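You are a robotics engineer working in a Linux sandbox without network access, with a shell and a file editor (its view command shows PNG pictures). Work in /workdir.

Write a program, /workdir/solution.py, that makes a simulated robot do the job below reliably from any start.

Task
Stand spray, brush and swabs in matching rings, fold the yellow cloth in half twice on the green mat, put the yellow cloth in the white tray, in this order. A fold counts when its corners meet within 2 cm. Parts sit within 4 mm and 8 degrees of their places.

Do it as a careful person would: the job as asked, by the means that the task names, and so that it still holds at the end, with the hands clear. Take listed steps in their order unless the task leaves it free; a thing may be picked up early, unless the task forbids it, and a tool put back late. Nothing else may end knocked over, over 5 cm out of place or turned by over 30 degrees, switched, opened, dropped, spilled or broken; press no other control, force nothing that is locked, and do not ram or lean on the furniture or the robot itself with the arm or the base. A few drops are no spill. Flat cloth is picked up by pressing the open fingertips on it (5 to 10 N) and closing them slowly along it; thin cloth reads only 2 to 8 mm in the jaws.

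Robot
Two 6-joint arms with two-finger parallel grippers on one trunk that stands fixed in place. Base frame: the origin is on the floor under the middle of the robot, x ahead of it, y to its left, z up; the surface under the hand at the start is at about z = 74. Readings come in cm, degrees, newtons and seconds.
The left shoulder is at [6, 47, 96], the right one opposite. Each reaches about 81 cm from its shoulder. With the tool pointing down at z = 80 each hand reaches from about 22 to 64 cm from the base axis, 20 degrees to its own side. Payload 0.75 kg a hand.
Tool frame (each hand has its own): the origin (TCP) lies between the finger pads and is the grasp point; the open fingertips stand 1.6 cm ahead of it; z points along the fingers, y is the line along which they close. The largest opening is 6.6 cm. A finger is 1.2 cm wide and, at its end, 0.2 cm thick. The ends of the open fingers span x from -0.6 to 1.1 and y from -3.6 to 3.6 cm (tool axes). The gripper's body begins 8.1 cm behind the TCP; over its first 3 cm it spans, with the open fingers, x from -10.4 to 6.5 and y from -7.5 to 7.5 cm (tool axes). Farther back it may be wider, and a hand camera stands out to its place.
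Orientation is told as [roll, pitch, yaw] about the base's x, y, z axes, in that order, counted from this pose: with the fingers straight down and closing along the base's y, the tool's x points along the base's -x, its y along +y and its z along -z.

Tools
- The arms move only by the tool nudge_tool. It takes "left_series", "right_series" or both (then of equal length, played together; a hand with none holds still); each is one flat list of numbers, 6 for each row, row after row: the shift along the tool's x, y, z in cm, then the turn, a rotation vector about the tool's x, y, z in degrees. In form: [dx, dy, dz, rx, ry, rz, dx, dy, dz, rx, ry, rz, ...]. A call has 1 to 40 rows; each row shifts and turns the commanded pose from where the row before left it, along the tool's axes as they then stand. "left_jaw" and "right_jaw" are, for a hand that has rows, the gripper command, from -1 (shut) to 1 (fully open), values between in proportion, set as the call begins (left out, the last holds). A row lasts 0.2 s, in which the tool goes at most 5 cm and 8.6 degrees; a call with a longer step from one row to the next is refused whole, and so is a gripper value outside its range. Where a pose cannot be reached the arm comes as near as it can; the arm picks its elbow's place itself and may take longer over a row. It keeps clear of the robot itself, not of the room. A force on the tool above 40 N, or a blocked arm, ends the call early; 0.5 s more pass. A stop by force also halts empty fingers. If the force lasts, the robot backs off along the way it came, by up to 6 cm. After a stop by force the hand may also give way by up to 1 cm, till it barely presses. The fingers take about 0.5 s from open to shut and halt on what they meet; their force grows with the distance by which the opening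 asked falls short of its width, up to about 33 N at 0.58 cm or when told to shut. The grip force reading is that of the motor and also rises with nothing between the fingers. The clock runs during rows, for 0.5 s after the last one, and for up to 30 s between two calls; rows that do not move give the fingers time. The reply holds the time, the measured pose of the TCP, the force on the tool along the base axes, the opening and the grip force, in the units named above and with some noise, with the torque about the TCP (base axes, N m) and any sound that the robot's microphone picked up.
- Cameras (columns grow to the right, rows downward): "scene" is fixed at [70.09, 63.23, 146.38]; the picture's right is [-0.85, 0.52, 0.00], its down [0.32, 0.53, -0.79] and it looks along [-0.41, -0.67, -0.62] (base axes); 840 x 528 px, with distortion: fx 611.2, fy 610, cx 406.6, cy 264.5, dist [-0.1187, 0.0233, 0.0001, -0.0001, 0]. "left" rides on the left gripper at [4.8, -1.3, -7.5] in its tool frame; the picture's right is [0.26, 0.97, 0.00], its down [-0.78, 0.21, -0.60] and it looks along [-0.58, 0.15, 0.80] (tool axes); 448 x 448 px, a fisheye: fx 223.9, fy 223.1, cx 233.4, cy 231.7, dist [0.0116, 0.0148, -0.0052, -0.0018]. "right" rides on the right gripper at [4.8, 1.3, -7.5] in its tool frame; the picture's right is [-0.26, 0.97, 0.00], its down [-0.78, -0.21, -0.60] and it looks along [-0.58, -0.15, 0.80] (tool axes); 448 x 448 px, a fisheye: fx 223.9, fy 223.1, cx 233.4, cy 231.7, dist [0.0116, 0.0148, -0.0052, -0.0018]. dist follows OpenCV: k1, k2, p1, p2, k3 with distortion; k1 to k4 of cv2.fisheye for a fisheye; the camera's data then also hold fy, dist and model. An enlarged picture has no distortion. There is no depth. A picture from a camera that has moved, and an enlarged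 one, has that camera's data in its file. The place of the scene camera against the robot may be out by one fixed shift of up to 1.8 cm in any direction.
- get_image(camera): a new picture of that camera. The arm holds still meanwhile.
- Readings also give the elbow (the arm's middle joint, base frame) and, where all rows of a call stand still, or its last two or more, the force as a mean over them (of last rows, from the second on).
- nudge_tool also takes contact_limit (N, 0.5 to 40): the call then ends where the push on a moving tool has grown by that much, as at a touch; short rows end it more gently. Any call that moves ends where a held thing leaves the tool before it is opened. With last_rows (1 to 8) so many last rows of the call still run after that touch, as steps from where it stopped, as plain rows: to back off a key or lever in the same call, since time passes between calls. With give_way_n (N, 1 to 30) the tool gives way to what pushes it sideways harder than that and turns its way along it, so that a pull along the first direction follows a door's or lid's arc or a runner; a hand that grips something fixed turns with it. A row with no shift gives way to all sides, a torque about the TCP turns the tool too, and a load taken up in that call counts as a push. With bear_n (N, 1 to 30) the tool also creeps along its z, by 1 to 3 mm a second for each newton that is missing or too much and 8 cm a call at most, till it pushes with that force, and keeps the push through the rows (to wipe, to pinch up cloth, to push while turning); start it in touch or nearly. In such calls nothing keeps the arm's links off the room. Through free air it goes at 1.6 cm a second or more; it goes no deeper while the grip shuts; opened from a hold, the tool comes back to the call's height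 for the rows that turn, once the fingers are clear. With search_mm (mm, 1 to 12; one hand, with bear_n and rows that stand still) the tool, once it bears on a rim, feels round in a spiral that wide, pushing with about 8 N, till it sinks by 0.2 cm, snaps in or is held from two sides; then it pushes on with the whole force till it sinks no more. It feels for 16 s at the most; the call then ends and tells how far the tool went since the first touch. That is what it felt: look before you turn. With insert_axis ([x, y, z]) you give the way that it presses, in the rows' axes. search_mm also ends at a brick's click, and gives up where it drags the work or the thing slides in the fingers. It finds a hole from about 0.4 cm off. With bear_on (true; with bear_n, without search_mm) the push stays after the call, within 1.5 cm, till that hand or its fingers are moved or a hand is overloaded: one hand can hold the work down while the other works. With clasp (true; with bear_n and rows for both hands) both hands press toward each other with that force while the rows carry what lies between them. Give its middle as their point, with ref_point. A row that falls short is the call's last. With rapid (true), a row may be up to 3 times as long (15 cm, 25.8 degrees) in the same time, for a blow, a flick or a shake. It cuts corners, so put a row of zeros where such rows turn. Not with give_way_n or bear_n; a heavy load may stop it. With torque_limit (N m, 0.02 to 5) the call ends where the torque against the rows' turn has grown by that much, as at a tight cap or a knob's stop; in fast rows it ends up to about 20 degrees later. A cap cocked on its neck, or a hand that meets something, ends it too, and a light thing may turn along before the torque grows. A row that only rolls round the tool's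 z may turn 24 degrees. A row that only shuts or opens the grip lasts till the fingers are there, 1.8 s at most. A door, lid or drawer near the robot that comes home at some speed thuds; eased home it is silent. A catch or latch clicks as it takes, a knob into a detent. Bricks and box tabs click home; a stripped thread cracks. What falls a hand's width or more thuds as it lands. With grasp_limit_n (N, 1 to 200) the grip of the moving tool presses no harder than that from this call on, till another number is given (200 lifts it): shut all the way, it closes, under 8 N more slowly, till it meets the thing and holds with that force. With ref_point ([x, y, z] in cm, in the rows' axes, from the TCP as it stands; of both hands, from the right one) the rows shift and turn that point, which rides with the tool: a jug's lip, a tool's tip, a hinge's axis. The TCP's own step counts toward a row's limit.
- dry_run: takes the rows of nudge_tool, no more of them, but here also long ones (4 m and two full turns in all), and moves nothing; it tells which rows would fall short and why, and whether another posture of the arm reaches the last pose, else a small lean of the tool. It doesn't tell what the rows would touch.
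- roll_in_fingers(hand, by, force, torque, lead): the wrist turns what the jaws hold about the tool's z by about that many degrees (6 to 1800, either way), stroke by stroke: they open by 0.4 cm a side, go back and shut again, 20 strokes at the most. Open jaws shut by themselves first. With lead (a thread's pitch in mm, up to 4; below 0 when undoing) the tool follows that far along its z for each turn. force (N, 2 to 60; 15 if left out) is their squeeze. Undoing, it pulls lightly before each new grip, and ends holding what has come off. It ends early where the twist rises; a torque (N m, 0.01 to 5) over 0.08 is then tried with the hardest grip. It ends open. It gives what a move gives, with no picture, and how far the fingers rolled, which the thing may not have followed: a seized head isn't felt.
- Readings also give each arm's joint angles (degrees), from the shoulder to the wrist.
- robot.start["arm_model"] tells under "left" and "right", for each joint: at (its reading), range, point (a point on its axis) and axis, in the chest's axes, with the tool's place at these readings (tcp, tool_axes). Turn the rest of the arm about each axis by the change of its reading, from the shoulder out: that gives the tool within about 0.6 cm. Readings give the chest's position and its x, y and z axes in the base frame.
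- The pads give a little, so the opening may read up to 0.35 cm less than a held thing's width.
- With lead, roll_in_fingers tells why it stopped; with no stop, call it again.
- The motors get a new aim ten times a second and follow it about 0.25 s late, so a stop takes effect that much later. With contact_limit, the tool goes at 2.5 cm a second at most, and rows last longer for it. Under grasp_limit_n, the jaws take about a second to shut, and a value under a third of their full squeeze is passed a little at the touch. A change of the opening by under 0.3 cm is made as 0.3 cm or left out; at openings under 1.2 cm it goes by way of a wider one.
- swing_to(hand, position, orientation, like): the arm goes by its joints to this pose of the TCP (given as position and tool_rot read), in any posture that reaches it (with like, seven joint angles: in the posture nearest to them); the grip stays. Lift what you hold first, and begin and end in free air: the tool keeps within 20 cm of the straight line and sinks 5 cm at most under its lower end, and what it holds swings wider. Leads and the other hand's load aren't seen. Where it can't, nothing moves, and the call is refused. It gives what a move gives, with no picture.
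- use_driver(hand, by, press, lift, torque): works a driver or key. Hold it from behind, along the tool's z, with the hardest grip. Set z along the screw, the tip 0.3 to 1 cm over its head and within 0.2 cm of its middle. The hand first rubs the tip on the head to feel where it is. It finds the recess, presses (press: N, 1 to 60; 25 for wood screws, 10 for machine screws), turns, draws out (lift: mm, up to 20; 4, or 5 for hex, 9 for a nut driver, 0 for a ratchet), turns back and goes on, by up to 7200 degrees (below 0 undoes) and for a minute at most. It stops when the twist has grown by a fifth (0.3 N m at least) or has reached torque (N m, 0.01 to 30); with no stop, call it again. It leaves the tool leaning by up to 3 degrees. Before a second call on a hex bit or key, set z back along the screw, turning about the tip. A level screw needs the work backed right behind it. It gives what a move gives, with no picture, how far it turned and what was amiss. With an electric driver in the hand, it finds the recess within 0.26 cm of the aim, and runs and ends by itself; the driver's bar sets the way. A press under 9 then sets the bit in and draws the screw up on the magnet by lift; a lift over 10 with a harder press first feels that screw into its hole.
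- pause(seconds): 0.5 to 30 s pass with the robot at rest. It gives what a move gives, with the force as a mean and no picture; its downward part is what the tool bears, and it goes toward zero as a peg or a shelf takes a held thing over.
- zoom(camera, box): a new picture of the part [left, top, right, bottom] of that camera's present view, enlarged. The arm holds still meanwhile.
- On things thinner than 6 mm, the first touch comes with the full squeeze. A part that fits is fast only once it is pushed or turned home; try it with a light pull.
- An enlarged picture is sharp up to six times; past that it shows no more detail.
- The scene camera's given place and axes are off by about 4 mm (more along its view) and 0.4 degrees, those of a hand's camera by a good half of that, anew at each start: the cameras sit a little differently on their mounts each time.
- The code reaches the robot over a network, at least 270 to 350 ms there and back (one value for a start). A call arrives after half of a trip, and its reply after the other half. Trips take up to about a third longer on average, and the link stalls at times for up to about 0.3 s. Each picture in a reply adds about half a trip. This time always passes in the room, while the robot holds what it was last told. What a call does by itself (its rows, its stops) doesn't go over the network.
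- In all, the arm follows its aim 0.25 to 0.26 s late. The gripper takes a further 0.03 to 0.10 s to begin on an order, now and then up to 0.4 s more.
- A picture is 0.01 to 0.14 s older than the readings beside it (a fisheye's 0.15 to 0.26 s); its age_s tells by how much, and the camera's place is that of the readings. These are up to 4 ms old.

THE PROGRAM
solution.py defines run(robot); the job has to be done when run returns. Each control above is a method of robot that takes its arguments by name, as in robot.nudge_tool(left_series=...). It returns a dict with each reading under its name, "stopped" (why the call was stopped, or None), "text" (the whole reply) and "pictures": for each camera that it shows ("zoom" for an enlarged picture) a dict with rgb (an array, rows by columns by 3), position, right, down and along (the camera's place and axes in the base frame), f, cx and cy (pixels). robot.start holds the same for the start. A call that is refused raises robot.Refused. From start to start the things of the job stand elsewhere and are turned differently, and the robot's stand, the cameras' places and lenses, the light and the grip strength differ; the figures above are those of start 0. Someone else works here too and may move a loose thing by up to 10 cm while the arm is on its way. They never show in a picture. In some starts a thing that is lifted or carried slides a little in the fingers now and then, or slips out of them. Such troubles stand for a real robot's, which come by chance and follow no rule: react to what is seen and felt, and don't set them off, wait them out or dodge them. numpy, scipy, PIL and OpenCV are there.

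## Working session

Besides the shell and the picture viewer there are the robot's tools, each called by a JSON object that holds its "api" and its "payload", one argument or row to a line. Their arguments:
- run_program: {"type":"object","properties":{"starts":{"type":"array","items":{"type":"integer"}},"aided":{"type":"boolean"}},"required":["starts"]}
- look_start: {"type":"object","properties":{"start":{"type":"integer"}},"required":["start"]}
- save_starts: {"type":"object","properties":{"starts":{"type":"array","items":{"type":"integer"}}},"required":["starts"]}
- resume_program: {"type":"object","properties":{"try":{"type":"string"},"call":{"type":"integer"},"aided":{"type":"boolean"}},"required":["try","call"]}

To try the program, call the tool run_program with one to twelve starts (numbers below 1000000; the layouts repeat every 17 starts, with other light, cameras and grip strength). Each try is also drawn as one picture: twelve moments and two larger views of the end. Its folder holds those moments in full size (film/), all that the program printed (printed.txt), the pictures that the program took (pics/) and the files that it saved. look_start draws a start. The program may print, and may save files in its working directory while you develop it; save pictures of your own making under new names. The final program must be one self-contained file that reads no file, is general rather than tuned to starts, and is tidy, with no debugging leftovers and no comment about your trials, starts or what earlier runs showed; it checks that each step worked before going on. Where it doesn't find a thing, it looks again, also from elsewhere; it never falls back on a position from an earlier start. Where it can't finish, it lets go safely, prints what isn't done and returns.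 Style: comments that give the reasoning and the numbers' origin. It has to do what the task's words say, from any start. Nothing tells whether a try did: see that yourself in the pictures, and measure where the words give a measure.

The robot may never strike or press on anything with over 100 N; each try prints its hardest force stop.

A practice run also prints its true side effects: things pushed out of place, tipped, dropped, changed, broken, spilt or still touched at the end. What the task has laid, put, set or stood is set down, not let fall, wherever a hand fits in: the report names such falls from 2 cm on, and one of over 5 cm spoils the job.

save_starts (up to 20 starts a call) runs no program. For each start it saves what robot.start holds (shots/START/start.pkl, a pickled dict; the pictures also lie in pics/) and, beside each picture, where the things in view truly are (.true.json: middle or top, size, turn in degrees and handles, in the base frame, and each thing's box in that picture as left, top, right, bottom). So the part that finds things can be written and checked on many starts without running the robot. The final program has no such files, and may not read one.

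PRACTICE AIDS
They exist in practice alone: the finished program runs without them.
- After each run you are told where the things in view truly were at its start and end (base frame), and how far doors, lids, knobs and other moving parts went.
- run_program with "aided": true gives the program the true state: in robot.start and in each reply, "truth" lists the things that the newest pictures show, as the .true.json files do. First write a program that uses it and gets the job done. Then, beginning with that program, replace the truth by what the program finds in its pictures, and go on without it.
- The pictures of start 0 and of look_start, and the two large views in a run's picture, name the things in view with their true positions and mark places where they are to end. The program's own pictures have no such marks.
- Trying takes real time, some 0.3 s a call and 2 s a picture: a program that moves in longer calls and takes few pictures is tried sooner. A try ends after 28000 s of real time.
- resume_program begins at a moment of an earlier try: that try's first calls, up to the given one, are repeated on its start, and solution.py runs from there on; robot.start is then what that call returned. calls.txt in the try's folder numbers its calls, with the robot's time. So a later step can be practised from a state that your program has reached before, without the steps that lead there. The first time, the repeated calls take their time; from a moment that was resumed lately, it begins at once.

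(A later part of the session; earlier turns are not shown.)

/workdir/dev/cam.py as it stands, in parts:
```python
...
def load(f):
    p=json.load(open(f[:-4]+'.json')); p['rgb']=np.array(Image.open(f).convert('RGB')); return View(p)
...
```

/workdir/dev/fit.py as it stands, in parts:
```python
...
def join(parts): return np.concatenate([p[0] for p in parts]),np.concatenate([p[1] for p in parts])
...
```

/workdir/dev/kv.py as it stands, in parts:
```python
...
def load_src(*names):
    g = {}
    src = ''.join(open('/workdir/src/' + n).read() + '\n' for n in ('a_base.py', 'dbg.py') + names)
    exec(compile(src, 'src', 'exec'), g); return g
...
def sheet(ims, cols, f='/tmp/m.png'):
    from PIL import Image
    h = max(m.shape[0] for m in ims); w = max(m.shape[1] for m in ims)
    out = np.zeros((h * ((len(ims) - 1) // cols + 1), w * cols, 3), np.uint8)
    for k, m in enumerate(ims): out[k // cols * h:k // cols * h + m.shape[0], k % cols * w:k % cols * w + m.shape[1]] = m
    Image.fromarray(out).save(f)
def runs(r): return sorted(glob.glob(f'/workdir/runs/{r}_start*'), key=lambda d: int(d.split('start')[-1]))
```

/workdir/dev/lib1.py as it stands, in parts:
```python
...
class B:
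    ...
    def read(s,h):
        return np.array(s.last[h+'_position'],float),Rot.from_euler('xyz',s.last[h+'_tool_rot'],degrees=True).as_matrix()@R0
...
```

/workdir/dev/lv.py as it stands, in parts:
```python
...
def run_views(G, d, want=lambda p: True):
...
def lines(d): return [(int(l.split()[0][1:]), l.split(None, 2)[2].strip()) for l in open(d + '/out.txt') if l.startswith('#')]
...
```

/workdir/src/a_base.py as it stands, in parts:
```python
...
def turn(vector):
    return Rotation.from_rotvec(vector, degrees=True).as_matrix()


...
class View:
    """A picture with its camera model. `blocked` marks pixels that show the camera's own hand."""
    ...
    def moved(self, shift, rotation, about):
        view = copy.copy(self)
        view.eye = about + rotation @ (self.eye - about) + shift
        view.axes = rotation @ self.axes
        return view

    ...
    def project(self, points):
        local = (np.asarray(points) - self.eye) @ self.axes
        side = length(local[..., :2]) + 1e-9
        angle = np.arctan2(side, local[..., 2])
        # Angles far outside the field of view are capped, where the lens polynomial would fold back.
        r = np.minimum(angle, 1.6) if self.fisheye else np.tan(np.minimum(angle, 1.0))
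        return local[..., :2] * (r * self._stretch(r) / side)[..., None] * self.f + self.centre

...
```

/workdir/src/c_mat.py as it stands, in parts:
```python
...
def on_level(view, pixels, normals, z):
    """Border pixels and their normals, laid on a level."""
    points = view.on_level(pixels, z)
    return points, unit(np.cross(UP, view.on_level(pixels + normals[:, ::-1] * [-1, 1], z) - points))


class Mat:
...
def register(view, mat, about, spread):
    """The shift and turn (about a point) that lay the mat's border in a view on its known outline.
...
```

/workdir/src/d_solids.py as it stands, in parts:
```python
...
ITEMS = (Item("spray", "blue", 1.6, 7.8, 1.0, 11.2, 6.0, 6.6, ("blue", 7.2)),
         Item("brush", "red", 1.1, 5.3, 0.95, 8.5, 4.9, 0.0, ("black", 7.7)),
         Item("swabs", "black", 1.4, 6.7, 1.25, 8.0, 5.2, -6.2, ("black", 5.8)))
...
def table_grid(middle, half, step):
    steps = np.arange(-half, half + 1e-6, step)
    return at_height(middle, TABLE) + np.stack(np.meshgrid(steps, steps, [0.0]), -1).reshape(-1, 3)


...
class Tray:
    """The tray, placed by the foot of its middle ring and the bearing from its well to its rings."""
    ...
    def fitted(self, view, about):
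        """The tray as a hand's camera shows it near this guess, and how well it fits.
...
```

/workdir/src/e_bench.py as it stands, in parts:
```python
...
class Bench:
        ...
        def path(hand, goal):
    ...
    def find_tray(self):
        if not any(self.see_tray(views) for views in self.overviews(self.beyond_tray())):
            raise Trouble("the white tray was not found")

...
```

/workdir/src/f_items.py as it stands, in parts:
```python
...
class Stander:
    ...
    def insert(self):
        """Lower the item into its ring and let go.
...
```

```bash
cd /workdir/src; cat c_mat.py d_solids.py; cat x_look.py; cat ../dev/sum.py ../dev/s2.py
```

```text
# ---------------------------------------------------------------- the mat as a landmark

def border(view, matches, weights):
    """The border of one colour's area to a fraction of a pixel: pixels, outward normals, colours within and beyond.

    The weights on red, green and blue make a measure that is high on that colour and low on its neighbours.
    """
    area = matches(cv2.GaussianBlur(view.rgb, (0, 0), 1.0)).astype(np.uint8)
    area = cv2.morphologyEx(area, cv2.MORPH_OPEN, np.ones((3, 3), np.uint8))
    contours = [c[:, 0] for c in cv2.findContours(area, cv2.RETR_LIST, cv2.CHAIN_APPROX_NONE)[0] if len(c) > 30]
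    pixels = np.concatenate(contours + [np.zeros((1, 2))])[::2]
    soft = cv2.GaussianBlur(area.astype(np.float32), (0, 0), 2)
    normals = -unit(view.sample(np.dstack([cv2.Sobel(soft, -1, 1, 0), cv2.Sobel(soft, -1, 0, 1)]), pixels))
    steps = np.linspace(-2.5, 3.5, 13)
    profile = view.sample(view.smooth, pixels[:, None] + steps[:, None] * normals[:, None])
    # The edge lies where the measure has fallen half way: the area under its normalised profile.
    chroma = profile @ weights
    high, low = chroma[:, :2].mean(1), chroma[:, -2:].mean(1)
    share = np.clip((chroma - low[:, None]) / np.maximum(high - low, 1)[:, None], 0, 1)
    offset = steps[0] + (share[:, 1:] + share[:, :-1]).sum(1) * (steps[1] - steps[0]) / 2
    keep = (high - low > 0.55 * high) & ((pixels > 5) & (pixels < view.size - 6)).all(1)
    return ((pixels + offset[:, None] * normals)[keep], normals[keep],
            profile[keep, :2].mean(1), profile[keep, -2:].mean(1))


def mat_border(view):
    """Where the green meets the grey table. A darker neighbour is a finger or an arm in front of the mat."""
    pixels, normals, within, beyond = border(view, is_green, np.array([-1.0, 1.0, 0.0]))
    keep = (beyond.max(1) > 0.7 * within.max(1)) & (hsv(beyond)[1] < 0.25)
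    return pixels[keep], normals[keep]


def on_level(view, pixels, normals, z):
    """Border pixels and their normals, laid on a level."""
    points = view.on_level(pixels, z)
    return points, unit(np.cross(UP, view.on_level(pixels + normals[:, ::-1] * [-1, 1], z) - points))


class Mat:
    def __init__(self, middle, yaw):
        self.middle, self.yaw = at_height(middle, MAT_TOP), yaw

    def outline(self):
        steps = np.arange(-MAT_SIZE / 2, MAT_SIZE / 2, 0.1)[:, None]
        normals = [heading(self.yaw + 90 * k) for k in range(4)]
        points = [self.middle + n * MAT_SIZE / 2 + steps * np.cross(UP, n) for n in normals]
        return np.concatenate(points), np.repeat(normals, len(steps), 0)

    def holds(self, points, margin=0.0):
        local = (points - self.middle) @ turn(UP * self.yaw)
        return np.abs(local[..., :2]).max(-1) < MAT_SIZE / 2 + margin


def find_mat(view):
    """The square of the mat's size on which most of the green border lies, or None."""
    points, normals = on_level(view, *mat_border(view), MAT_TOP)
    near = length(points[:, :2]) < 110   # no farther than the arms could work
    points, normals = points[near], normals[near]
    best, most = None, 60
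    for yaw in np.arange(-45, 45, 0.5):
        middle, support = np.zeros(3), []
        for axis in (heading(yaw), heading(yaw + 90)):
            facing = normals @ axis
            votes = (points @ axis - np.sign(facing) * MAT_SIZE / 2)[np.abs(facing) > 0.95]
            if len(votes) < 15:
                break
            # Opposite edges may disagree by 1 cm, as the camera's given height is off by up to 2 cm.
            apart = np.abs(votes[:, None] - votes)
            agree = votes[apart[np.argmax((apart < 1.5).sum(1))] < 1.5]
            middle += axis * agree.mean()
            support.append(np.exp(-(apart / 0.3) ** 2).sum() ** 0.5)
        if len(support) == 2 and sum(support) > most:
            best, most = Mat(middle, yaw), sum(support)
    return best


def register(view, mat, about, spread):
    """The shift and turn (about a point) that lay the mat's border in a view on its known outline.

    spread: how far the camera may be off, in cm and degrees. Also returns the number of points that fit.
    """
    pixels, normals = mat_border(view)
    rays, outward = view.rays(pixels), view.rays(pixels + normals)
    rays, outward = rays[rays[:, 2] < -0.15], outward[rays[:, 2] < -0.15]
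    if len(rays) < 30:
        return np.zeros(3), np.eye(3), 0
    points, lines = mat.outline()
    tree, prior, error = cKDTree(points), np.diag(np.repeat(spread, 3) ** -2.0), np.zeros(6)
    # Each round trusts only points within so many pixels of their line: wide first, then narrow.
    for scale in (25, 15, 10, 6, 4, 2.5, 1.5, 1, 1, 1):
        rotation = turn(error[3:])
        arm = rotation @ (view.eye - about)
        eye, ray, beside = about + arm + error[:3], rays @ rotation.T, outward @ rotation.T
        slant = np.maximum(-ray[:, 2], 0.03)
        apart, nearest = tree.query(eye + ray * ((eye[2] - MAT_TOP) / slant)[:, None])
        sight, normal = points[nearest] - eye, lines[nearest]
        # The miss is the ray's angle to the plane through the eye and the outline's tangent.
        plane = unit(np.cross(np.cross(UP, normal), sight))
        plane *= np.sign((plane * normal).sum(1))[:, None]
        distance = length(sight)[:, None]
        miss = (plane * ray).sum(1) * view.f[0]
        slopes = view.f[0] * np.c_[plane / distance, np.radians(np.cross(ray, plane) + np.cross(arm, plane) / distance)]
        same_side = (unit(beside - ray) * plane).sum(1) > 0.7
        close = apart < 3 * scale * distance[:, 0] / view.f[0] / slant + 0.1
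        weights = same_side * close / (1 + (miss / scale) ** 2) ** 2
        weighted = slopes.T * weights / (2 * scale) ** 2
        error -= np.linalg.solve(weighted @ slopes + prior, weighted @ miss + prior @ error)
    return error[:3], turn(error[3:]), int((weights > 0.25).sum())


# ---------------------------------------------------------------- round things and their rings

class Item:
    """A round thing that goes into the ring of its colour. All sizes are measured on the things."""

    def __init__(self, name, colour, radius, body, crown, height, grip, slot, telltale):
        self.name, self.colour = name, colour
        self.radius, self.body = radius, body       # the coloured cylinder
        self.crown, self.height = crown, height     # radius and top of the cap, bristles or swab heads
        self.grip = grip                            # where the fingers take it, from its foot
        self.slot = slot                            # its ring's place, left of the middle ring
        self.telltale = telltale                    # colour and height of a part that shows well over the ring
        self.bore, self.rim = radius + 0.075, radius + 0.405

    def outline(self, foot, axis, eye):
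        """The edges of the coloured cylinder: (colour, points, outward normals)."""
        edge = limb(foot, axis, self.radius, eye)
        bevel = 0.15
        foot_seen = (eye - foot) @ axis < 0
        span = (edge, 360 - edge) if foot_seen else (-edge, edge)
        points, normals = arc(foot + axis * bevel, axis, self.radius - bevel, eye, *span, 18)
        return [(self.colour, *flanks(foot, axis, self.radius, 0.3, self.body - 0.3, eye, 16)),
                (self.colour, points + bevel * normals, normals)]

    def outline_over_ring(self, foot, eye):
        return [(self.colour, *flanks(foot, UP, self.radius, RING_HEIGHT + 0.6, self.body - 0.2, eye, 12))]

    def ring_outline(self, foot, eye, filled=False):
        """The ring against the tray, and its lit top face against its shaded walls."""
        edge, top = limb(foot, UP, self.rim, eye), foot + UP * RING_HEIGHT
        near = [(self.colour, *flanks(foot, UP, self.rim, 0.3, RING_HEIGHT - 0.3, eye, 7)),
                (self.colour, *arc(foot, UP, self.rim, eye, -edge, edge, 16)),
                ("white", *arc(top, UP, self.rim, eye, -edge, edge, 16))]
        if filled:
            return near + self.outline_over_ring(foot, eye)
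        bore, outward = arc(top, UP, self.bore, eye, 0, 350, 36)
        return near + [(self.colour, *arc(top, UP, self.rim, eye, edge, 360 - edge, 16)), ("white", bore, -outward)]

    def surface(self, foot, axis):
        return np.r_[tube(foot, axis, self.radius, 0, self.body), tube(foot, axis, self.crown, self.body, self.height)]


# The grip leaves the fingertips over the ring when the thing is home, and lies over its centre of mass.
ITEMS = (Item("spray", "blue", 1.6, 7.8, 1.0, 11.2, 6.0, 6.6, ("blue", 7.2)),
         Item("brush", "red", 1.1, 5.3, 0.95, 8.5, 4.9, 0.0, ("black", 7.7)),
         Item("swabs", "black", 1.4, 6.7, 1.25, 8.0, 5.2, -6.2, ("black", 5.8)))
RING_HEIGHT = 3.0
TRAY_FLOOR, TRAY_RIM = TABLE + 0.4, TABLE + 2.4
TRAY_SIZE, WALL, WELL_SIZE = np.array([25.9, 20.6]), 0.33, 19.9
# From the tray's middle, along it and to its left: the middle ring, and the middle of the well for the cloth.
RING_FROM_MIDDLE, WELL_FROM_MIDDLE = np.array([10.1, -0.2, 0]), np.array([-2.7, 0, 0])


def limb(foot, axis, radius, eye):
    """The angle, from the side that faces the eye, at which a cylinder turns out of sight."""
    return np.degrees(np.arccos(min(radius / length(np.cross(eye - foot, axis)), 0.99)))


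def spokes(axis, first, angles):
    angles = np.radians(angles)[:, None]
    return np.cos(angles) * first + np.sin(angles) * np.cross(axis, first)


def arc(middle, axis, radius, eye, start, end, count):
    """Points of a circle, with the outward normals of the planes in which the eye sees it there."""
    radial = spokes(axis, across(axis, eye - middle), np.linspace(start, end, count))
    points = middle + radius * radial
    normals = unit(np.cross(np.cross(axis, radial), points - eye))
    return points, normals * np.sign((normals * radial).sum(1))[:, None]


def flanks(foot, axis, radius, low, high, eye, count):
    edge = limb(foot, axis, radius, eye)
    normals = np.repeat(spokes(axis, across(axis, eye - foot), [-edge, edge]), count, 0)
    return foot + radius * normals + np.tile(np.linspace(low, high, count), 2)[:, None] * axis, normals


def tube(foot, axis, radius, low, high):
    radial = spokes(axis, across(axis, np.array([0.48, 0.6, 0.64])), np.arange(0, 360, 30))
    levels = np.linspace(low, high, int((high - low) / 0.7) + 2)
    return (foot + radius * radial + levels[:, None, None] * axis).reshape(-1, 3)


# Weights on red, green and blue that make the step from a grey ground to each colour about 1, once it is
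# divided by the brightness. "white" is for a lit face beside a shaded one.
TINTS = {"blue": np.array([-3.0, 0, 3.0]), "red": np.array([2.2, -2.2, 0]), "black": -np.ones(3), "white": np.ones(3)}


def brightness(colours):
    return colours.sum(-1) + 40   # the 40 keeps the grain of dark pixels down


def tint(colours, colour):
    return -np.log(brightness(colours)) if colour == "black" else colours @ TINTS[colour] / brightness(colours)


def contrast(views, outline):
    """How well an outline that may be 3 mm off parts its colour from the ground: 0 to about 1."""
    total, count = 0.0, 10.0   # an outline that is hardly seen gets no high mark
    for view in views:
        for colour, points, normals in outline(view.eye):
            if colour != "white":
                inside, outside = view.colours(points - 0.35 * normals), view.colours(points + 0.35 * normals)
                step = tint(inside, colour) - tint(outside, colour)
                seen = view.shows(points + 0.35 * normals)
                total += np.clip(step / 0.5, -0.5, 1)[seen].sum()
                count += seen.sum()
    return total / count


def coloured(views, colour, points):
    """Which points show a colour in some view."""
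    found = np.zeros(points.shape[:-1], bool)
    for view in views:
        colours = view.colours(points)
        if colour == "black":   # no hue to go by: it is what is much darker than most of the picture
            match = brightness(colours) < 0.58 * np.median(brightness(view.smooth[view.blocked == 0]))
        else:
            match = tint(colours, colour) > 0.5
        found |= match & view.shows(points)
    return found


def table_grid(middle, half, step):
    steps = np.arange(-half, half + 1e-6, step)
    return at_height(middle, TABLE) + np.stack(np.meshgrid(steps, steps, [0.0]), -1).reshape(-1, 3)


def nearest_edges(view, colour, points, normals, reach):
    """How far along its normal each point's edge lies, whether there is one, and the picture's grain in cm."""
    pixel = length(points - view.eye).mean() / view.f[0]
    half, span = max(1.2 * pixel, reach / 8), max(reach, 2.5 * pixel)
    offsets = np.linspace(-span, span, 25)
    inside, outside = (view.colours(points[:, None] + (offsets + side * half)[:, None] * normals[:, None])
                       for side in (-1, 1))
    # From afar only a step toward the right colour counts. Close by, any sharp step does: gloss washes
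    # the colour out at a cylinder's sides, and a thing in its ring has the same colour on both.
    steps = (inside - outside) @ TINTS[colour] if reach > 0.2 else 2.5 * length(inside - outside)
    steps /= brightness(inside.mean(1))[:, None]
    peak = np.argmax(steps * (1 - 0.35 * (offsets / span) ** 2), 1)
    height = steps[np.arange(len(points)), peak]
    mass = np.clip(steps - 0.6 * height[:, None], 0, None) + 1e-9
    mass *= np.abs(offsets - offsets[peak][:, None]) < 1.5 * half
    return mass @ offsets / mass.sum(1), (height > 0.1) & (peak > 0) & (peak < 24), pixel


def fit_edges(views, outline, spread, reach=1.0):
    """Least squares fit of outline(x, view) to the edges in some views, from x = 0 give or take `spread`.

    Returns x and the share of the visible outline that then lies on an edge.
    """
    x, prior = np.zeros(len(spread)), np.diag(np.array(spread, float) ** -2)
    for limit in np.r_[np.geomspace(reach, 0.15, 5), 0.1, 0.1]:
        slopes, misses, weights, fits = [], [], [], []
        for view in views:
            varied = [outline(x + 1e-3 * step, view) for step in np.eye(len(x))]
            for part, (colour, points, normals) in enumerate(outline(x, view)):
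                miss, found, pixel = nearest_edges(view, colour, points, normals, limit)
                seen = view.shows(points)
                noise = np.hypot(0.8 * pixel, 0.015)
                scale = max(limit / 4, noise)
                slopes.append(np.stack([((other[part][1] - points) * normals).sum(1) / 1e-3 for other in varied], 1))
                misses.append(miss)
                weights.append((found & seen) / (1 + (miss / scale) ** 2) ** 2 / noise ** 2)
                fits.append((found & (np.abs(miss) < 1.5 * scale))[seen])
                LOG.edges(view, points, seen, found & (np.abs(miss) < 1.5 * scale), limit == reach and part == 0 and view is views[0])  # dbg
        slopes, misses, weights, fits = map(np.concatenate, (slopes, misses, weights, fits))
        x = x + np.linalg.solve(slopes.T * weights @ slopes + prior, slopes.T @ (weights * misses) - prior @ x)
    LOG.draw(slopes.T * weights @ slopes + prior)  # dbg
    return x, fits.sum() / max(len(fits), 20)


def fit_item(views, item, foot, axis, spread, lean, reach=1.0):
    """An item's foot and axis near a guess, and how well they fit. It leans about the place of the grip."""
    first = across(axis, np.array([0.48, 0.6, 0.64]))
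    sideways = np.array([first, np.cross(axis, first)])

    def place(x):
        leant = unit(axis + np.radians(x[3:]) @ sideways)
        return foot + x[:3] + item.grip * (axis - leant), leant

    x, fit = fit_edges(views, lambda x, view: item.outline(*place(x), view.eye), [*spread, lean, lean], reach)
    return *place(x), fit


class Tray:
    """The tray, placed by the foot of its middle ring and the bearing from its well to its rings."""

    def __init__(self, foot, yaw, filled):
        self.foot, self.yaw, self.filled = foot, yaw, filled   # filled: the items that stand in it
        self.middle = foot - turn(UP * yaw) @ RING_FROM_MIDDLE
        self.well = self.middle + turn(UP * yaw) @ WELL_FROM_MIDDLE

    def ring(self, item):
        return self.foot + heading(self.yaw + 90) * item.slot

    def holds(self, points, margin=0.0):
        local = (points - self.middle) @ turn(UP * self.yaw)
        return (np.abs(local[..., :2]) < TRAY_SIZE / 2 + margin).all(-1)

    def surface(self):
        return np.concatenate([tube(self.ring(item), UP, item.rim, 2, RING_HEIGHT) for item in ITEMS]
                              + [item.surface(self.ring(item), UP) for item in self.filled])

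    def walls(self):
        """Both edges of the walls' tops, which are lit even where the rings stand in deep shade."""
        (long, wide), points, normals = (TRAY_SIZE - WALL) / 2, [], []
        divider = WELL_FROM_MIDDLE[0] + (WELL_SIZE + WALL) / 2
        for angle, distance, half in ((0, long, wide), (0, divider, wide), (180, long, wide),
                                      (90, wide, long), (270, wide, long)):
            normal = heading(self.yaw + angle)
            line = np.outer(np.linspace(1 - half, half - 1, 14), np.cross(UP, normal))
            for side in (1, -1):
                points.append(at_height(self.middle, TRAY_RIM) + normal * (distance + side * WALL / 2) + line)
                normals.append(np.tile(normal * side, (14, 1)))
        return "white", np.concatenate(points), np.concatenate(normals)

    def outline(self, eye):
        return [part for item in ITEMS for part in item.ring_outline(self.ring(item), eye, item in self.filled)]

    def fitted(self, view, about):
        """The tray as a hand's camera shows it near this guess, and how well it fits.

        It lies flat on the table, so what it seems to float or slant is the hand's own error: the shift and
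        turn about a point that take this error out are returned too.
        """
        def varied(x):
            return Tray(self.foot + [x[0], x[1], 0], self.yaw + x[2], self.filled), UP * x[3], turn([x[4], x[5], 0])

        def outline(x, view):
            tray, shift, rotation = varied(x)
            return [(colour, about + (points - about - shift) @ rotation, normals)
                    for colour, points, normals in tray.outline(view.eye) + [tray.walls()]]

        x, fit = fit_edges([view], outline, [1.0, 1.0, 4.0, 0.4, 1.5, 1.5], 1.0)
        return *varied(x), fit


def find_tray(views, grid, filled):
    """The tray from its blue and its red ring, which nothing else matches as a pair; or None."""
    def best_rings(item):
        feet = grid + UP * (TRAY_FLOOR - TABLE)
        wall = tube(np.zeros(3), UP, (item.bore + item.rim) / 2, RING_HEIGHT, RING_HEIGHT)[:12]
        feet = feet[coloured(views, item.colour, feet + UP * 2.2)]
        feet = feet[coloured(views, item.colour, feet[:, None] + wall).mean(1) > 0.4]
        marks = [contrast(views, lambda eye: item.ring_outline(foot, eye, item in filled)) for foot in feet]
        return feet[np.argsort(marks)[::-1][:25]]

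    blue, red = ITEMS[:2]
    reds, blues = best_rings(red), best_rings(blue)
    trays = [Tray(r, bearing(b - r) - 90, filled) for r in reds for b in blues
             if abs(length(b - r) - blue.slot) < 0.4]
    marks = [contrast(views, tray.outline) for tray in trays]
    P('tray marks', len(reds), len(blues), len(trays), np.max(marks, initial=0))  # dbg
    return trays[np.argmax(marks)] if trays and max(marks) > 0.3 else None


def find_standing(views, item, grid):
    """The best place on the grid for an upright item, and its mark."""
    feet = grid[coloured(views, item.colour, grid + UP * 1.5)]
    feet = feet[coloured(views, item.colour, feet[:, None] + np.outer([0.3, 3.0, item.body - 0.6], UP)).sum(1) >= 2]
    marks = [contrast(views, lambda eye: item.outline(foot, UP, eye)) for foot in feet]
    return (feet[np.argmax(marks)], max(marks)) if marks else (None, 0.0)


# ---------------------------------------------------------------- room for the gripper

# Lower and upper corners in the tool frame: the fingers' rail, the wrist, and the housing and the
# camera that stand out on either side (the camera is taken on both sides of the middle).
GRIPPER_BOXES = np.array([[[-3.2, -7.7, -12.0], [3.2, 7.7, -8.1]], [[-4.0, -4.0, -24.0], [4.0, 4.0, -12.0]],
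                          [[-10.8, -2.6, -14.0], [-3.0, 2.6, -8.1]], [[3.0, -2.8, -10.0], [6.5, 2.8, -6.5]]])


def clearance(pose, opening, points):
    """The least distance from the gripper to some points."""
    local = (points - pose[0]) @ pose[1]
    x, y, z = np.abs(local[:, 0]), np.abs(local[:, 1]) - opening / 2, local[:, 2]
    width = np.clip((TIP - z) / 5.1, 0, 1)   # the wedge of finger_corners
    beyond = np.c_[x - 0.6 - 2.1 * width, np.maximum(-y, y - 0.3 - 2.4 * width), np.maximum(z - TIP, -8.1 - z)]
    boxes = np.maximum(GRIPPER_BOXES[:, :1] - local, local - GRIPPER_BOXES[:, 1:])
    outside = np.concatenate([beyond[None], boxes])
    return (length(np.maximum(outside, 0)) + np.minimum(outside.max(-1), 0)).min()


def backed(pose, distance):
    return pose[0] - distance * pose[1][:, 2], pose[1]


def raised(pose, height):
    return pose[0] + UP * height, pose[1]


V = dict(bias=np.zeros(2), p2=(2.9, 2, 30, 5))
def run(robot):
    robot = LOG.wrap(robot)
    bench = Bench(robot); f = Folder(bench); rig = bench.rig
    def snap(tag, t, margin):
        v = rig.enlarge(None, rig.look(), [t.point + [4, 0, -1]], margin); LOG.image(v.rgb, 's' + tag)
        w = rig.look(rig.right); LOG.image(rig.enlarge(rig.right, w, [t.point], 3.5).rgb, 'r' + tag)
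    follow = f.follow
    def slow(touches, place, shares, step=1.2):
        for part in np.array_split(shares, 2):
            snap('a', touches[0], 7); follow(touches, place, part, step)
        if place.__name__ == 'swung': snap('b', touches[0], 7)
    f.follow = slow
    try:
        bench.survey()
        bench.find_tray()
        f.square_up = lambda: f.see(2)[0]
        f.second_fold()
    except Trouble as trouble:
        P('Trouble', trouble)
    except Exception:
        import traceback; P('Error', traceback.format_exc()[-900:].replace('\n', ' '))
    LOG.save()
import glob,re,sys,numpy as np
for r in sys.argv[1:]:
  for d in sorted(glob.glob(f'runs/{r}_start*'),key=lambda d:int(d.split('start')[1])):
    T=open(d+'/out.txt').read(); f=lambda p:re.findall(p,T); arr=lambda s:np.array(s.split(),float)
    nips=' '.join(f"{h}{b}{'E' if float(g)<0.12 else ''}" for h,b,g in f(r'NIP (\w)\w+ \S+ (\S+) (\S+)'))
    L=[arr(x) for x in f(r'lips \w+ \[([^\]]*)\]')]
    q='q%s/%s>%s,%s/%s,%s n%d'%(L[0][1],L[1][1],*L[-2],*L[-1],len(f('DRAG1'))) if len(L)>1 else ''
    S=' '.join('S%s:%s,%s'%(x[0],*arr(x[1])) for x in f(r'SHEAR \((\S+),[^\[]*\[([^\]]*)\]'))
    pre=T.split('GRIPPED')[0]; M=re.findall(r'TOP .* max (\S+)',pre)
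    print(d.split('start')[1],nips,'|',q,'|',S,'| M',*M[-2:],'E%d'%len(re.findall('EVEN',pre)),'| G',*f(r'GRIPPED .* max (\S+)'),'T',*f(r'TRAY .* max (\S+)'),*re.findall(r'TOP .* max (\S+)',T[len(pre):])[-1:],'reach'*('out of reach' in T),'STUCK'*('STUCK' in T),*[x[:50] for x in f(r'(?:Trouble|Error) (.*)')])
import glob,re,sys,numpy as np
# per second fold: first-fold offsets at the right end, shear, and (c2 - c1) after letting go
for r in sys.argv[1:]:
  out=[]
  for d in sorted(glob.glob(f'runs/{r}_start*'),key=lambda d:int(d.split('start')[1])):
    T=open(d+'/out.txt').read().split('GRIPPED')[0]; arr=lambda s:np.array(s.split(),float)
    S=re.findall(r'SHEAR (\([^)]*\))? ?\[([^\]]*)\] \[([^\]]*)\] \[([^\]]*)\]',T); M=re.findall(r'TOP a \[([^\]]*)\] b \[([^\]]*)\] .* max (\S+).*\n.*EVEN',T)
    if S and M:
        a,b=arr(M[0][0]),arr(M[0][1]); s=S[-1]; g=re.findall(r'PINCHED \S+ (\S+) d (\S+)',T)
        out.append(f"{s[0].replace(' ','').replace(',2,',',')} pre{arr(s[3])[0]},{arr(s[3])[1]} sh{arr(s[1])[0]},{arr(s[1])[1]} -> {a[1]-a[2]:.1f},{b[1]-b[2]:.1f} M{M[0][2]}>{M[-1][2]}")
  print(r); print('\n'.join(sorted(out)))
```

```bash
cd /workdir; cat > dev/s3.py <<'E'
import glob,re,sys,numpy as np
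for r in sys.argv[1:]:
  out=[]
  for d in sorted(glob.glob(f'runs/{r}_start*'),key=lambda d:int(d.split('start')[1])):
    T=open(d+'/out.txt').read().split('GRIPPED')[0]; arr=lambda s:np.array(s.split(),float)
    S=re.findall(r'SHEAR (\([^)]*\))? ?\[([^\]]*)\] \[([^\]]*)\] \[([^\]]*)\]',T); M=re.findall(r'TOP a \[([^\]]*)\] b \[([^\]]*)\] .* max (\S+).*\n.*EVEN',T)
    if S and M:
        a,b=arr(M[0][0]),arr(M[0][1]); s=S[-1]; g=re.findall(r'PINCHED \S+ (\S+) d (\S+)',T)
        out.append(f"{s[0].replace(' ','').replace(',2,',',')} g{g[-1][0] if g else ''} p{arr(s[3])[1]} >{b[1]-b[2]:.1f} {d.split('start')[1]}")
  print(r, ' | '.join(sorted(out)))
E
python3 dev/s3.py 049 050 051 052 053 054 055 056 057
```

```text
Traceback (most recent call last):
  File "/workdir/dev/s3.py", line 5, in <module>
    T=open(d+'/out.txt').read().split('GRIPPED')[0]; arr=lambda s:np.array(s.split(),float)
      ~~~~^^^^^^^^^^^^^^
FileNotFoundError: [Errno 2] No such file or directory: 'runs/049_start100010/out.txt'
```

```bash
cd /workdir; python3 dev/s3.py 044 045 046 047 048 050 051 052 053 054 055 056 057 2>&1 | grep -v '^[0-9]* $' | cut -c1-900
```

```text
050 (1.8,35,4) g0.19 p0.3 >0.6 958 | (1.8,35,4) g0.2 p0.7 >0.6 994 | (1.8,35,4) g0.23 p0.0 >0.5 850 | (1.8,35,4) g0.25 p0.6 >1.1 1030 | (1.8,35,4) g0.26 p0.9 >0.5 886 | (1.8,35,4) g0.28 p0.2 >1.0 922 | (2.9,30,5) g0.18 p0.0 >0.2 1048 | (2.9,30,5) g0.22 p0.5 >0.6 1012 | (2.9,30,5) g0.23 p0.2 >0.6 976 | (2.9,30,5) g0.23 p1.1 >0.8 904 | (2.9,30,5) g0.24 p0.2 >0.3 940 | (2.9,30,5) g0.28 p2.0 >1.4 868
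056 (2.9,30,5) g0.34 p0.4 >0.2 1275
057 (1.8,35,4) g0.19 p0.7 >0.8 1365 | (1.8,35,4) g0.19 p1.1 >2.3 1401 | (1.8,35,4) g0.27 p0.6 >2.1 1329 | (1.8,35,4) g0.29 p0.2 >-0.1 1293 | (1.8,35,4) g0.3 p0.6 >0.4 1437 | (2.9,30,5) g0.17 p0.3 >-0.8 1491 | (2.9,30,5) g0.19 p0.2 >0.4 1347 | (2.9,30,5) g0.23 p0.2 >-0.9 1311 | (2.9,30,5) g0.29 p0.4 >0.0 1419 | (2.9,30,5) g0.29 p0.7 >0.3 1455 | (2.9,30,5) g0.4 p0.7 >1.8 1383
```

```bash
cd /workdir; grep -l "HOME" runs/*/out.txt | wc -l; python3 - <<'E'
import glob,re,numpy as np
big=[];n=0
for f in sorted(glob.glob('runs/*/out.txt')):
    T=open(f).read()
    for m in re.finditer(r'held (\w+) (\d+) (\S+) change \[([^\]]*)\] \[([^\]]*)\]',T):
        n+=1; d=np.array(m[4].split(),float); r=np.array(m[5].split(),float)
        if np.abs(d).max()>0.7 or np.abs(r).max()>6: big.append((f[5:-8],m[1],m[2],m[3],d.tolist(),r.round().tolist()))
print(n,len(big)); print(*big[-12:],sep='\n')
E
cat runs/048_start100003/printed.txt | head -20; ls runs/048_start100003 | grep -v -e dbg_ -e keep_
```

```text
50
174 9
('014_start23', 'swabs', '20', '0.71', [0.98, 0.19, 0.79], [-5.0, -2.0, 3.0])
('014_start23', 'swabs', '2', '0.97', [-0.99, -0.2, -0.77], [5.0, 2.0, -3.0])
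('014_start23', 'swabs', '20', '0.62', [2.47, 0.18, 0.54], [-18.0, -2.0, 15.0])
('014_start23', 'swabs', '12', '1.0', [-2.39, -0.12, -0.59], [18.0, 1.0, -14.0])
('043_start376', 'swabs', '16', '0.9', [1.12, -0.07, 1.89], [-2.0, 1.0, 1.0])
('043_start502', 'swabs', '16', '0.83', [1.05, 0.07, 1.51], [-4.0, -1.0, 2.0])
('044_start541', 'swabs', '20', '0.87', [0.94, 0.12, 1.67], [2.0, -0.0, -1.0])
('048_start100005', 'swabs', '21', '0.78', [1.18, 0.05, 1.77], [-4.0, -1.0, 2.0])
('048_start100011', 'swabs', '9', '0.98', [0.15, 0.71, 0.25], [1.0, -0.0, -0.0])
The job is done.
calls.txt
film
film.png
log.pkl
out.txt
pics
printed.txt
solution.py
```

```bash
cd /workdir; grep -E "tray|found|plan|see |RESULT|Trouble|held|mat " runs/048_start100005/out.txt | cut -c1-210 | head -50; echo; grep -E "found|plan|see |Trouble" runs/048_start100014/out.txt | cut -c1-150 | head -12; cat dev/kv.py dev/lv.py | head -90
```

```text
#4 t=3 mat [47.27  7.84 74.2 ] 0.0 [-0.33 -0.39 -0.3 ] [0.33 0.39 0.17]
#6 t=6 tray marks 4 1 3 0.26387460758554854
#9 t=10 tray marks 25 25 165 0.484577776991717
#9 t=10 tray True [ 52.23 -25.7 ] -1.7 0.37 hand 0.33 [-1.2 -0.4] None
#12 t=14 tray marks 25 25 40 0.6112970086913561
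#12 t=14 tray True [ 51.84 -24.94] 3.8 0.44 hand -0.21 [-0.  -0.5] None
#15 t=18 tray marks 25 25 164 0.5782969225019453
#15 t=18 tray True [ 52.79 -25.4 ] -0.3 0.78 hand 0.42 [-0.9  0.5] None
#15 t=18 found spray [ 60.12 -21.73  74.03] 0.36 0.15 None
#15 t=18 found brush [ 62.23 -37.02  73.8 ] 0.5 1.0 None
#15 t=18 found swabs [ 60.02 -27.87  73.8 ] 0.72 1.0 None
#17 t=24 RESULT spray 0.0 None None
#20 t=26 tray False [ 52.42 -24.99] -0.1 0.62 hand -0.21 [ 0.5 -0.7] None
#20 t=26 tray marks 25 25 203 0.7110551222088277
#20 t=26 tray True [ 52.26 -25.03] 0.1 0.62 hand -0.37 [ 0.4 -0.7] None
#20 t=26 found spray [ 59.59 -23.03  73.98] 0.32 0.15 None
#20 t=26 found brush [ 61.75 -36.68  73.82] 0.61 1.0 None
#20 t=26 found swabs [ 59.73 -27.61  73.93] 0.73 0.98 None
#22 t=32 RESULT spray 0.0 None None
#25 t=35 tray False [ 52.84 -24.51] 0.1 0.3 hand 0.21 [ 0.2 -0.5] None
#25 t=35 tray marks 25 0 0 0.0
#28 t=39 tray False [ 52.07 -25.21] -0.1 0.8 hand 0.2 [-0.4 -0.2] None
#28 t=39 found spray [ 59.71 -21.82  73.8 ] 0.56 0.98 None
#28 t=39 found brush [ 61.45 -36.85  73.73] 0.67 1.0 None
#28 t=39 found swabs [ 59.36 -27.77  73.65] 0.89 1.0 None
#28 t=39 plan spray [ 1.3 74.1 25.   1.1]
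#30 t=45 see spray [ 60.07 -21.12  73.94] 0.74 None
#32 t=47 see spray [ 60.02 -21.45  74.14] 0.84 None
#34 t=49 see spray [ 59.98 -21.63  74.38] 0.88 None
#38 t=55 held spray 1 0.95 change [ 0.03 -0.04 -0.25] [ 0.82  0.61 -0.37] None
#39 t=55 tray False [ 52.2  -25.51] -0.1 0.89 hand -0.06 [-0.1 -0.1] None
#42 t=59 tray False [ 52.29 -25.47] -0.3 0.87 hand 0.07 [ 0.3 -0. ] None
#51 t=74 RESULT spray 0.53 None None
#54 t=77 tray False [ 51.97 -25.33] 0.5 0.81 hand 0.12 [-0.6  1. ] None
#54 t=77 found brush [ 61.32 -36.96  73.67] 0.66 1.0 None
#54 t=77 found swabs [ 59.13 -27.9   73.62] 0.9 1.0 None
#54 t=77 plan brush [ 3.7 10.3 25.   1.1]
#56 t=82 see brush [ 61.87 -37.33  73.27] 1.0 None
#58 t=85 see brush [ 61.8  -37.55  73.44] 1.0 None
#60 t=87 see brush [ 61.63 -37.56  73.63] 1.0 None
#65 t=95 held brush 1 1.0 change [ 0.1  -0.02 -0.29] [ 0.08 -0.09 -0.04] None
#66 t=95 tray False [ 52.25 -25.56] -0.7 0.83 hand -0.06 [ 0.7 -0.1] None
#69 t=99 tray False [ 52.33 -25.64] -0.7 0.79 hand 0.06 [-0.  -0.3] None
#78 t=114 RESULT brush 0.6 None None
#81 t=117 tray False [ 52.11 -25.82] 0.8 0.67 hand 0.08 [-1.8  0.2] None
#81 t=117 tray marks 25 25 121 0.46642105037690734
#81 t=117 tray True [ 51.52 -25.4 ] 3.0 0.5 hand -0.06 [-0.6  1.2] None
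#81 t=117 found swabs [ 59.22 -28.29  73.77] 0.88 1.0 None
#81 t=117 plan swabs [ 1.3 61.4 25.   1.1]
#83 t=124 see swabs [ 59.88 -27.74  74.13] 1.0 None

#9 t=10 found spray [ 62.8  -22.11  73.79] 0.71 0.94 None
#9 t=10 found brush [ 58.12 -20.79  73.64] 0.63 1.0 None
#9 t=10 found swabs [ 67.36 -28.23  73.69] 0.9 1.0 None
#9 t=10 plan spray [  1.5 -11.3  25.    1.1]
#11 t=16 see spray [ 63.12 -21.99  73.6 ] 0.88 None
#13 t=19 see spray [ 62.96 -21.94  73.79] 0.58 None
#15 t=21 see spray [ 62.91 -21.92  73.84] 0.42 None
#20 t=29 found spray [ 62.62 -22.11  73.7 ] 0.67 0.9 None
#20 t=29 found brush [ 57.92 -20.81  73.64] 0.66 1.0 None
#20 t=29 found swabs [ 67.1  -28.25  73.61] 0.9 1.0 None
#20 t=29 plan spray [  1.5 -11.2  25.    1.1]
#22 t=34 see spray [ 63.01 -21.94  73.77] 0.68 None
import sys, pickle, glob, os, re
import numpy as np, cv2
def load_src(*names):
    g = {}
    src = ''.join(open('/workdir/src/' + n).read() + '\n' for n in ('a_base.py', 'dbg.py') + names)
    exec(compile(src, 'src', 'exec'), g); return g
def views_of(G, f):
    d = pickle.load(open(f, 'rb')); vs = []
    for w in d['views']:
        v = G['View'].__new__(G['View']); v.__dict__.update(w); v.smooth = cv2.GaussianBlur(v.rgb.astype(np.float32), (0, 0), 0.7); vs.append(v)
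    return vs, d
def ortho(v, c, half, n, z):
    s = np.linspace(half, -half, n); X, Y = np.meshgrid(s, s, indexing='ij')
    P = np.dstack([c[0] + X, c[1] + Y, np.full_like(X, z)])
    return v.sample(v.rgb, v.project(P)).clip(0, 255).astype(np.uint8)
def mark(m, c, half, p, col):
    n = m.shape[0]; cv2.circle(m, (int((half - (p[1] - c[1])) / 2 / half * n), int((half - (p[0] - c[0])) / 2 / half * n)), 2, col, -1)
def sheet(ims, cols, f='/tmp/m.png'):
    from PIL import Image
    h = max(m.shape[0] for m in ims); w = max(m.shape[1] for m in ims)
    out = np.zeros((h * ((len(ims) - 1) // cols + 1), w * cols, 3), np.uint8)
    for k, m in enumerate(ims): out[k // cols * h:k // cols * h + m.shape[0], k % cols * w:k % cols * w + m.shape[1]] = m
    Image.fromarray(out).save(f)
def runs(r): return sorted(glob.glob(f'/workdir/runs/{r}_start*'), key=lambda d: int(d.split('start')[-1]))
# views of a run, in their true places as the program had them
import json, re, glob, pickle, numpy as np
from PIL import Image
def run_views(G, d, want=lambda p: True):
    L = pickle.load(open(d + '/log.pkl', 'rb'))['pics']
    files = [f for f in sorted(glob.glob(d + '/pics/*.png')) if '/000_' not in f]
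    assert len(files) == len(L), (len(files), len(L))
    for f, p in zip(files, L):
        p = dict(p, file=f, zoom='zoom' in f)
        if not want(p): continue
        j = json.load(open(f[:-4] + '.json')); j['rgb'] = np.array(Image.open(f).convert('RGB'))
        v = G['View'](j)
        if p['cam'] == 'scene': v = v.moved(*p['off'], v.eye)
        else:
            v = v.moved(*p['off']); point, axes = p['pose']
            for side in (1, -1):
                c = G['finger_corners'](p['gap'], side)
                ch = (c[:, None, None] + np.linspace(0, 1, 5)[:, None] * (c - c[:, None])[:, :, None]).reshape(-1, 3)
                v.block(point + ch[ch[:, 2] > -6] @ axes.T, margin=0.02 * v.f[0])
            if v.fisheye:
                rays = v.rays(np.dstack(np.meshgrid(*map(np.arange, v.size))))
                v.blocked |= (rays @ v.axes[:, 2] < np.cos(np.radians(61))) | (rays @ axes[:, 2] < 0.1)
        yield v, p
def lines(d): return [(int(l.split()[0][1:]), l.split(None, 2)[2].strip()) for l in open(d + '/out.txt') if l.startswith('#')]
def vec(s): return np.array([float(x) for x in re.search(r'\[([^\]]*)\]', s).group(1).replace(',', ' ').split()])
```

```bash
cd /workdir; cat > dev/t1.py <<'E'
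import sys; sys.path.insert(0,'/workdir/dev')
from kv import *; from lv import *
G=load_src('b_rig.py','c_mat.py','d_solids.py','e_bench.py','f_items.py')
ims=[]
for v,p in run_views(G,'runs/048_start100005',lambda p:p['cam']=='right' and p['n'] in (8,11,14,19,24,80)):
    print(p['n'],p['off'][0].round(2),G['turn_vector'](p['off'][1]).round(1))
    u=v.project(np.array([55,-26,76.])).astype(int); a=np.clip(u-90,0,448-180)
    ims.append(cv2.resize(v.rgb[a[1]:a[1]+180,a[0]:a[0]+180],None,fx=2.2,fy=2.2,interpolation=cv2.INTER_CUBIC))
sheet(ims,3)
E
python3 dev/t1.py; grep -E "locate" runs/048_start100005/out.txt | head -9
```

```text
8 [0.33 0.39 0.17] [-4.2 -5.   2.8]
11 [0.33 0.27 0.08] [-5.1 -4.9  2.7]
14 [ 0.05  0.41 -0.15] [-4.9 -2.8  4.2]
19 [0.05 0.41 0.27] [-5.7 -2.3  4.2]
24 [-0.16  0.37 -0.  ] [-4.  -4.1  5.1]
80 [-0.25  0.35  0.2 ] [-4.7 -2.3  4.8]
#3 t=3 locate left [ 0.42  0.   -0.3 ] [-3.81  0.75  2.19] 335
#4 t=3 locate right [1.07 0.78 0.17] [-4.19 -5.04  2.77] 236
#8 t=10 locate right [-0.   -0.12 -0.09] [-0.91  0.08 -0.11] 74
#11 t=14 locate right [-0.28  0.14 -0.23] [0.11 2.18 1.37] 139
#14 t=18 locate right [-0.15  0.   -0.16] [-0.61  0.13  1.69] 54
#19 t=26 locate right [-0.21 -0.04 -0.07] [ 1.27 -1.1   1.05] 210
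#24 t=35 locate right [-0.   -0.16 -0.2 ] [-2.11  1.68 -1.39] 50
#27 t=39 locate right [-0.09 -0.02 -0.12] [-0.62  1.57 -0.44] 81
#53 t=77 locate right [-0.   -0.01 -0.01] [-0.09  0.29 -0.39] 54
```

View /tmp/m.png

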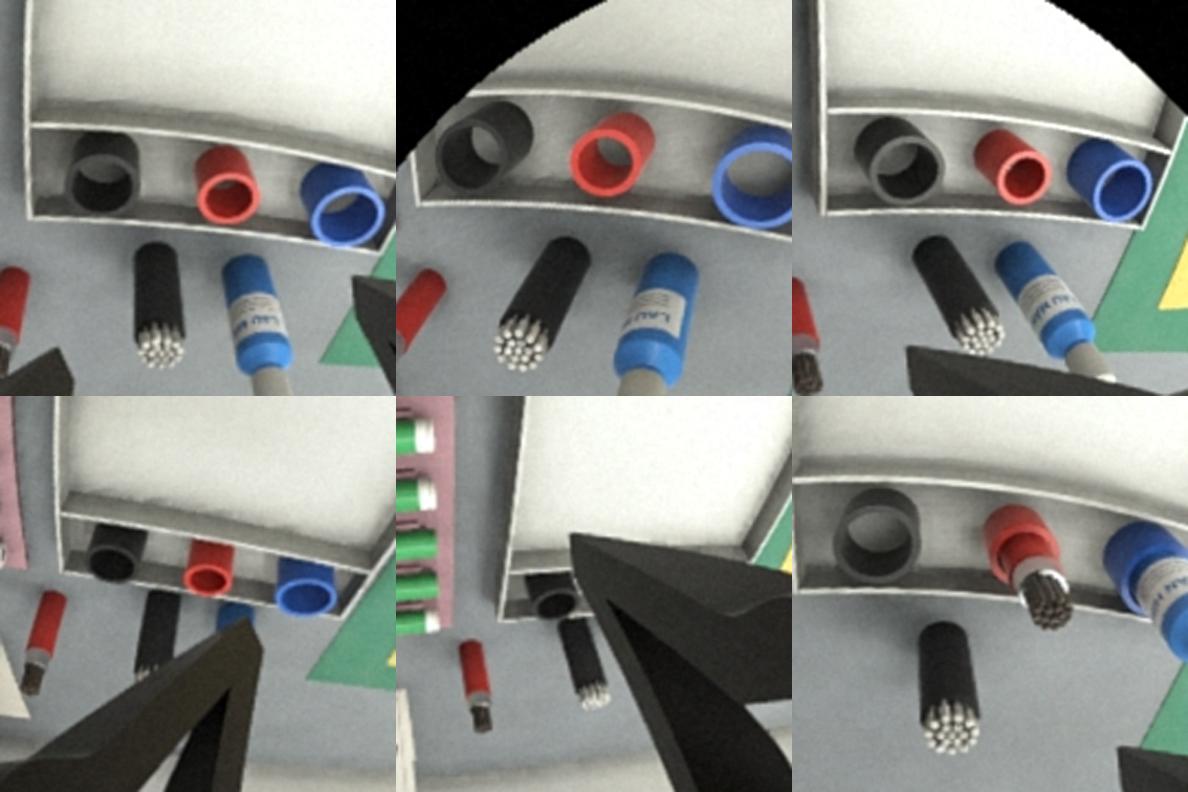

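```bash
cd /workdir; cat > dev/t2.py <<'E'
import sys; sys.path.insert(0,'/workdir/dev')
from kv import *; from lv import *
import time
G=load_src('b_rig.py','c_mat.py','d_solids.py','e_bench.py','f_items.py'); G['P']=lambda *a:None
globals().update({k:v for k,v in G.items() if not k.startswith('__')})
cases=[]
for d in runs('048'):
    L=lines(d); views={p['n']:(v,p) for v,p in run_views(G,d,lambda p:not p['zoom'])}
    for n in sorted({n for n,l in L if l.startswith('tray ') and not l.startswith('tray marks')}):
        fits=[float(re.search(r'\] \S+ (\S+) hand',l)[1]) for m,l in L if m==n and l.startswith('tray ') and 'marks' not in l]
        k=n if views[n][1]['cam']=='right' else n-1
        filled=[it for it in ITEMS if any(l.startswith('RESULT '+it.name) and m<n and float(l.split()[2])>0.15 for m,l in L)]
        if views[k][1]['gap']>5: cases.append((d[-6:],n,max(fits),views[k][0],views[n][0],views[k][1],[ITEMS.index(i) for i in filled]))
print(len(cases),np.sort([c[2] for c in cases]))
pickle.dump([(c[0],c[1],c[2],c[3].__dict__,c[4].__dict__,c[5],c[6]) for c in cases],open('/tmp/ov.pkl','wb'))
E
python3 dev/t2.py
```

```text
59 [0.29 0.3  0.34 0.37 0.42 0.44 0.57 0.62 0.63 0.64 0.67 0.68 0.68 0.7  0.71 0.72 0.72 0.73 0.73 0.74 0.74 0.75 0.75 0.75 0.75 0.75 0.75 0.76 0.76 0.76 0.76 0.77 0.77 0.77 0.77 0.78 0.78 0.78 0.79
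 0.79 0.8  0.8  0.8  0.81 0.81 0.81 0.81 0.81 0.81 0.82 0.82 0.83 0.83 0.83 0.83 0.83 0.84 0.84 0.84]
```

```bash
cd /workdir; cat > dev/t3.py <<'E'
import sys; sys.path.insert(0,'/workdir/dev')
from kv import *; from lv import *
import time
G=load_src('b_rig.py','c_mat.py','d_solids.py','e_bench.py','f_items.py'); G['P']=lambda *a:None
globals().update({k:v for k,v in G.items() if not k.startswith('__')})
def V_(d):
    v=View.__new__(View); v.__dict__.update(d); return v
cases=pickle.load(open('/tmp/ov.pkl','rb'))
grid=table_grid(np.array([50,-30,0.]),25,0.4)
for name,n,f0,a,b,p,filled in cases:
    if f0>0.66: continue
    a,b=V_(a),V_(b); filled=[ITEMS[k] for k in filled]; about=p['pose'][0]
    # the log holds the hand's error before the mat's correction
    mat=Mat(np.array([47.3,{2:-2,5:-2,15:-2,4:3}.get(int(name)%17,8),0]),0)
    s,r,c=register(a,mat,about,(0.4,1.5))
    if c>=60: a=a.moved(s,r,about)
    g=find_tray([a,b],grid,filled)
    if g is None: print(name,n,f0,'none'); continue
    out=[]; v=a; t0=time.time(); tr=g
    for k in range(4):
        tr,s,r,fit=tr.fitted(v,about); v=v.moved(s,r,about); out.append(f'{fit:.2f}')
    ms=[]
    for rv in ([2.5,0,0],[-2.5,0,0],[0,2.5,0],[0,-2.5,0]):
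        R=turn(rv); v=a.moved(np.zeros(3),R,about)
        foot=v.on_level(a.project(g.foot),g.foot[2])
        ms.append(Tray(foot,g.yaw,filled).fitted(v,about)[3])
    for dy in (-4,4): ms.append(Tray(g.foot,g.yaw+dy,filled).fitted(a,about)[3])
    print(name,n,f0,c,g.foot[:2],round(g.yaw,1),out,tr.foot[:2],round(tr.yaw,1),np.round(ms,2),'%.2fs'%((time.time()-t0)/10))
E
python3 dev/t3.py
```

```text
100005 9 0.37 74 [ 51.8 -25. ] 0.0 ['0.36', '0.35', '0.35', '0.35'] [ 52.6  -25.57] -1.4 [0.34 0.36 0.34 0.33 0.34 0.31] 0.10s
100005 12 0.44 139 [ 51.8 -24.6] 0.0 ['0.84', '0.85', '0.85', '0.85'] [ 52.46 -25.11] 0.3 [0.85 0.84 0.85 0.84 0.85 0.85] 0.10s
100005 20 0.62 210 [ 51.8 -25. ] 0.0 ['0.62', '0.61', '0.61', '0.59'] [ 52.68 -25.04] 0.7 [0.59 0.63 0.54 0.61 0.6  0.6 ] 0.10s
100005 25 0.3 none
100005 219 0.42 56 [ 53.  -25.4] -7.1 ['0.47', '0.68', '0.74', '0.72'] [ 51.92 -25.41] -1.7 [0.6  0.45 0.51 0.51 0.42 0.67] 0.08s
100005 222 0.57 112 [ 51.8 -25. ] 0.0 ['0.86', '0.84', '0.84', '0.84'] [ 51.12 -25.25] 0.0 [0.74 0.61 0.54 0.85 0.8  0.57] 0.08s
100010 175 0.29 none
100010 178 0.34 none
100010 181 0.63 61 [ 51.8 -25.8] 0.0 ['0.52', '0.64', '0.62', '0.63'] [ 51.51 -25.39] 0.0 [0.62 0.4  0.62 0.4  0.45 0.46] 0.08s
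100013 80 0.64 63 [ 52.2 -35.4] -3.6 ['0.57', '0.68', '0.69', '0.68'] [ 51.68 -36.39] 1.4 [0.67 0.54 0.64 0.56 0.44 0.63] 0.09s
```

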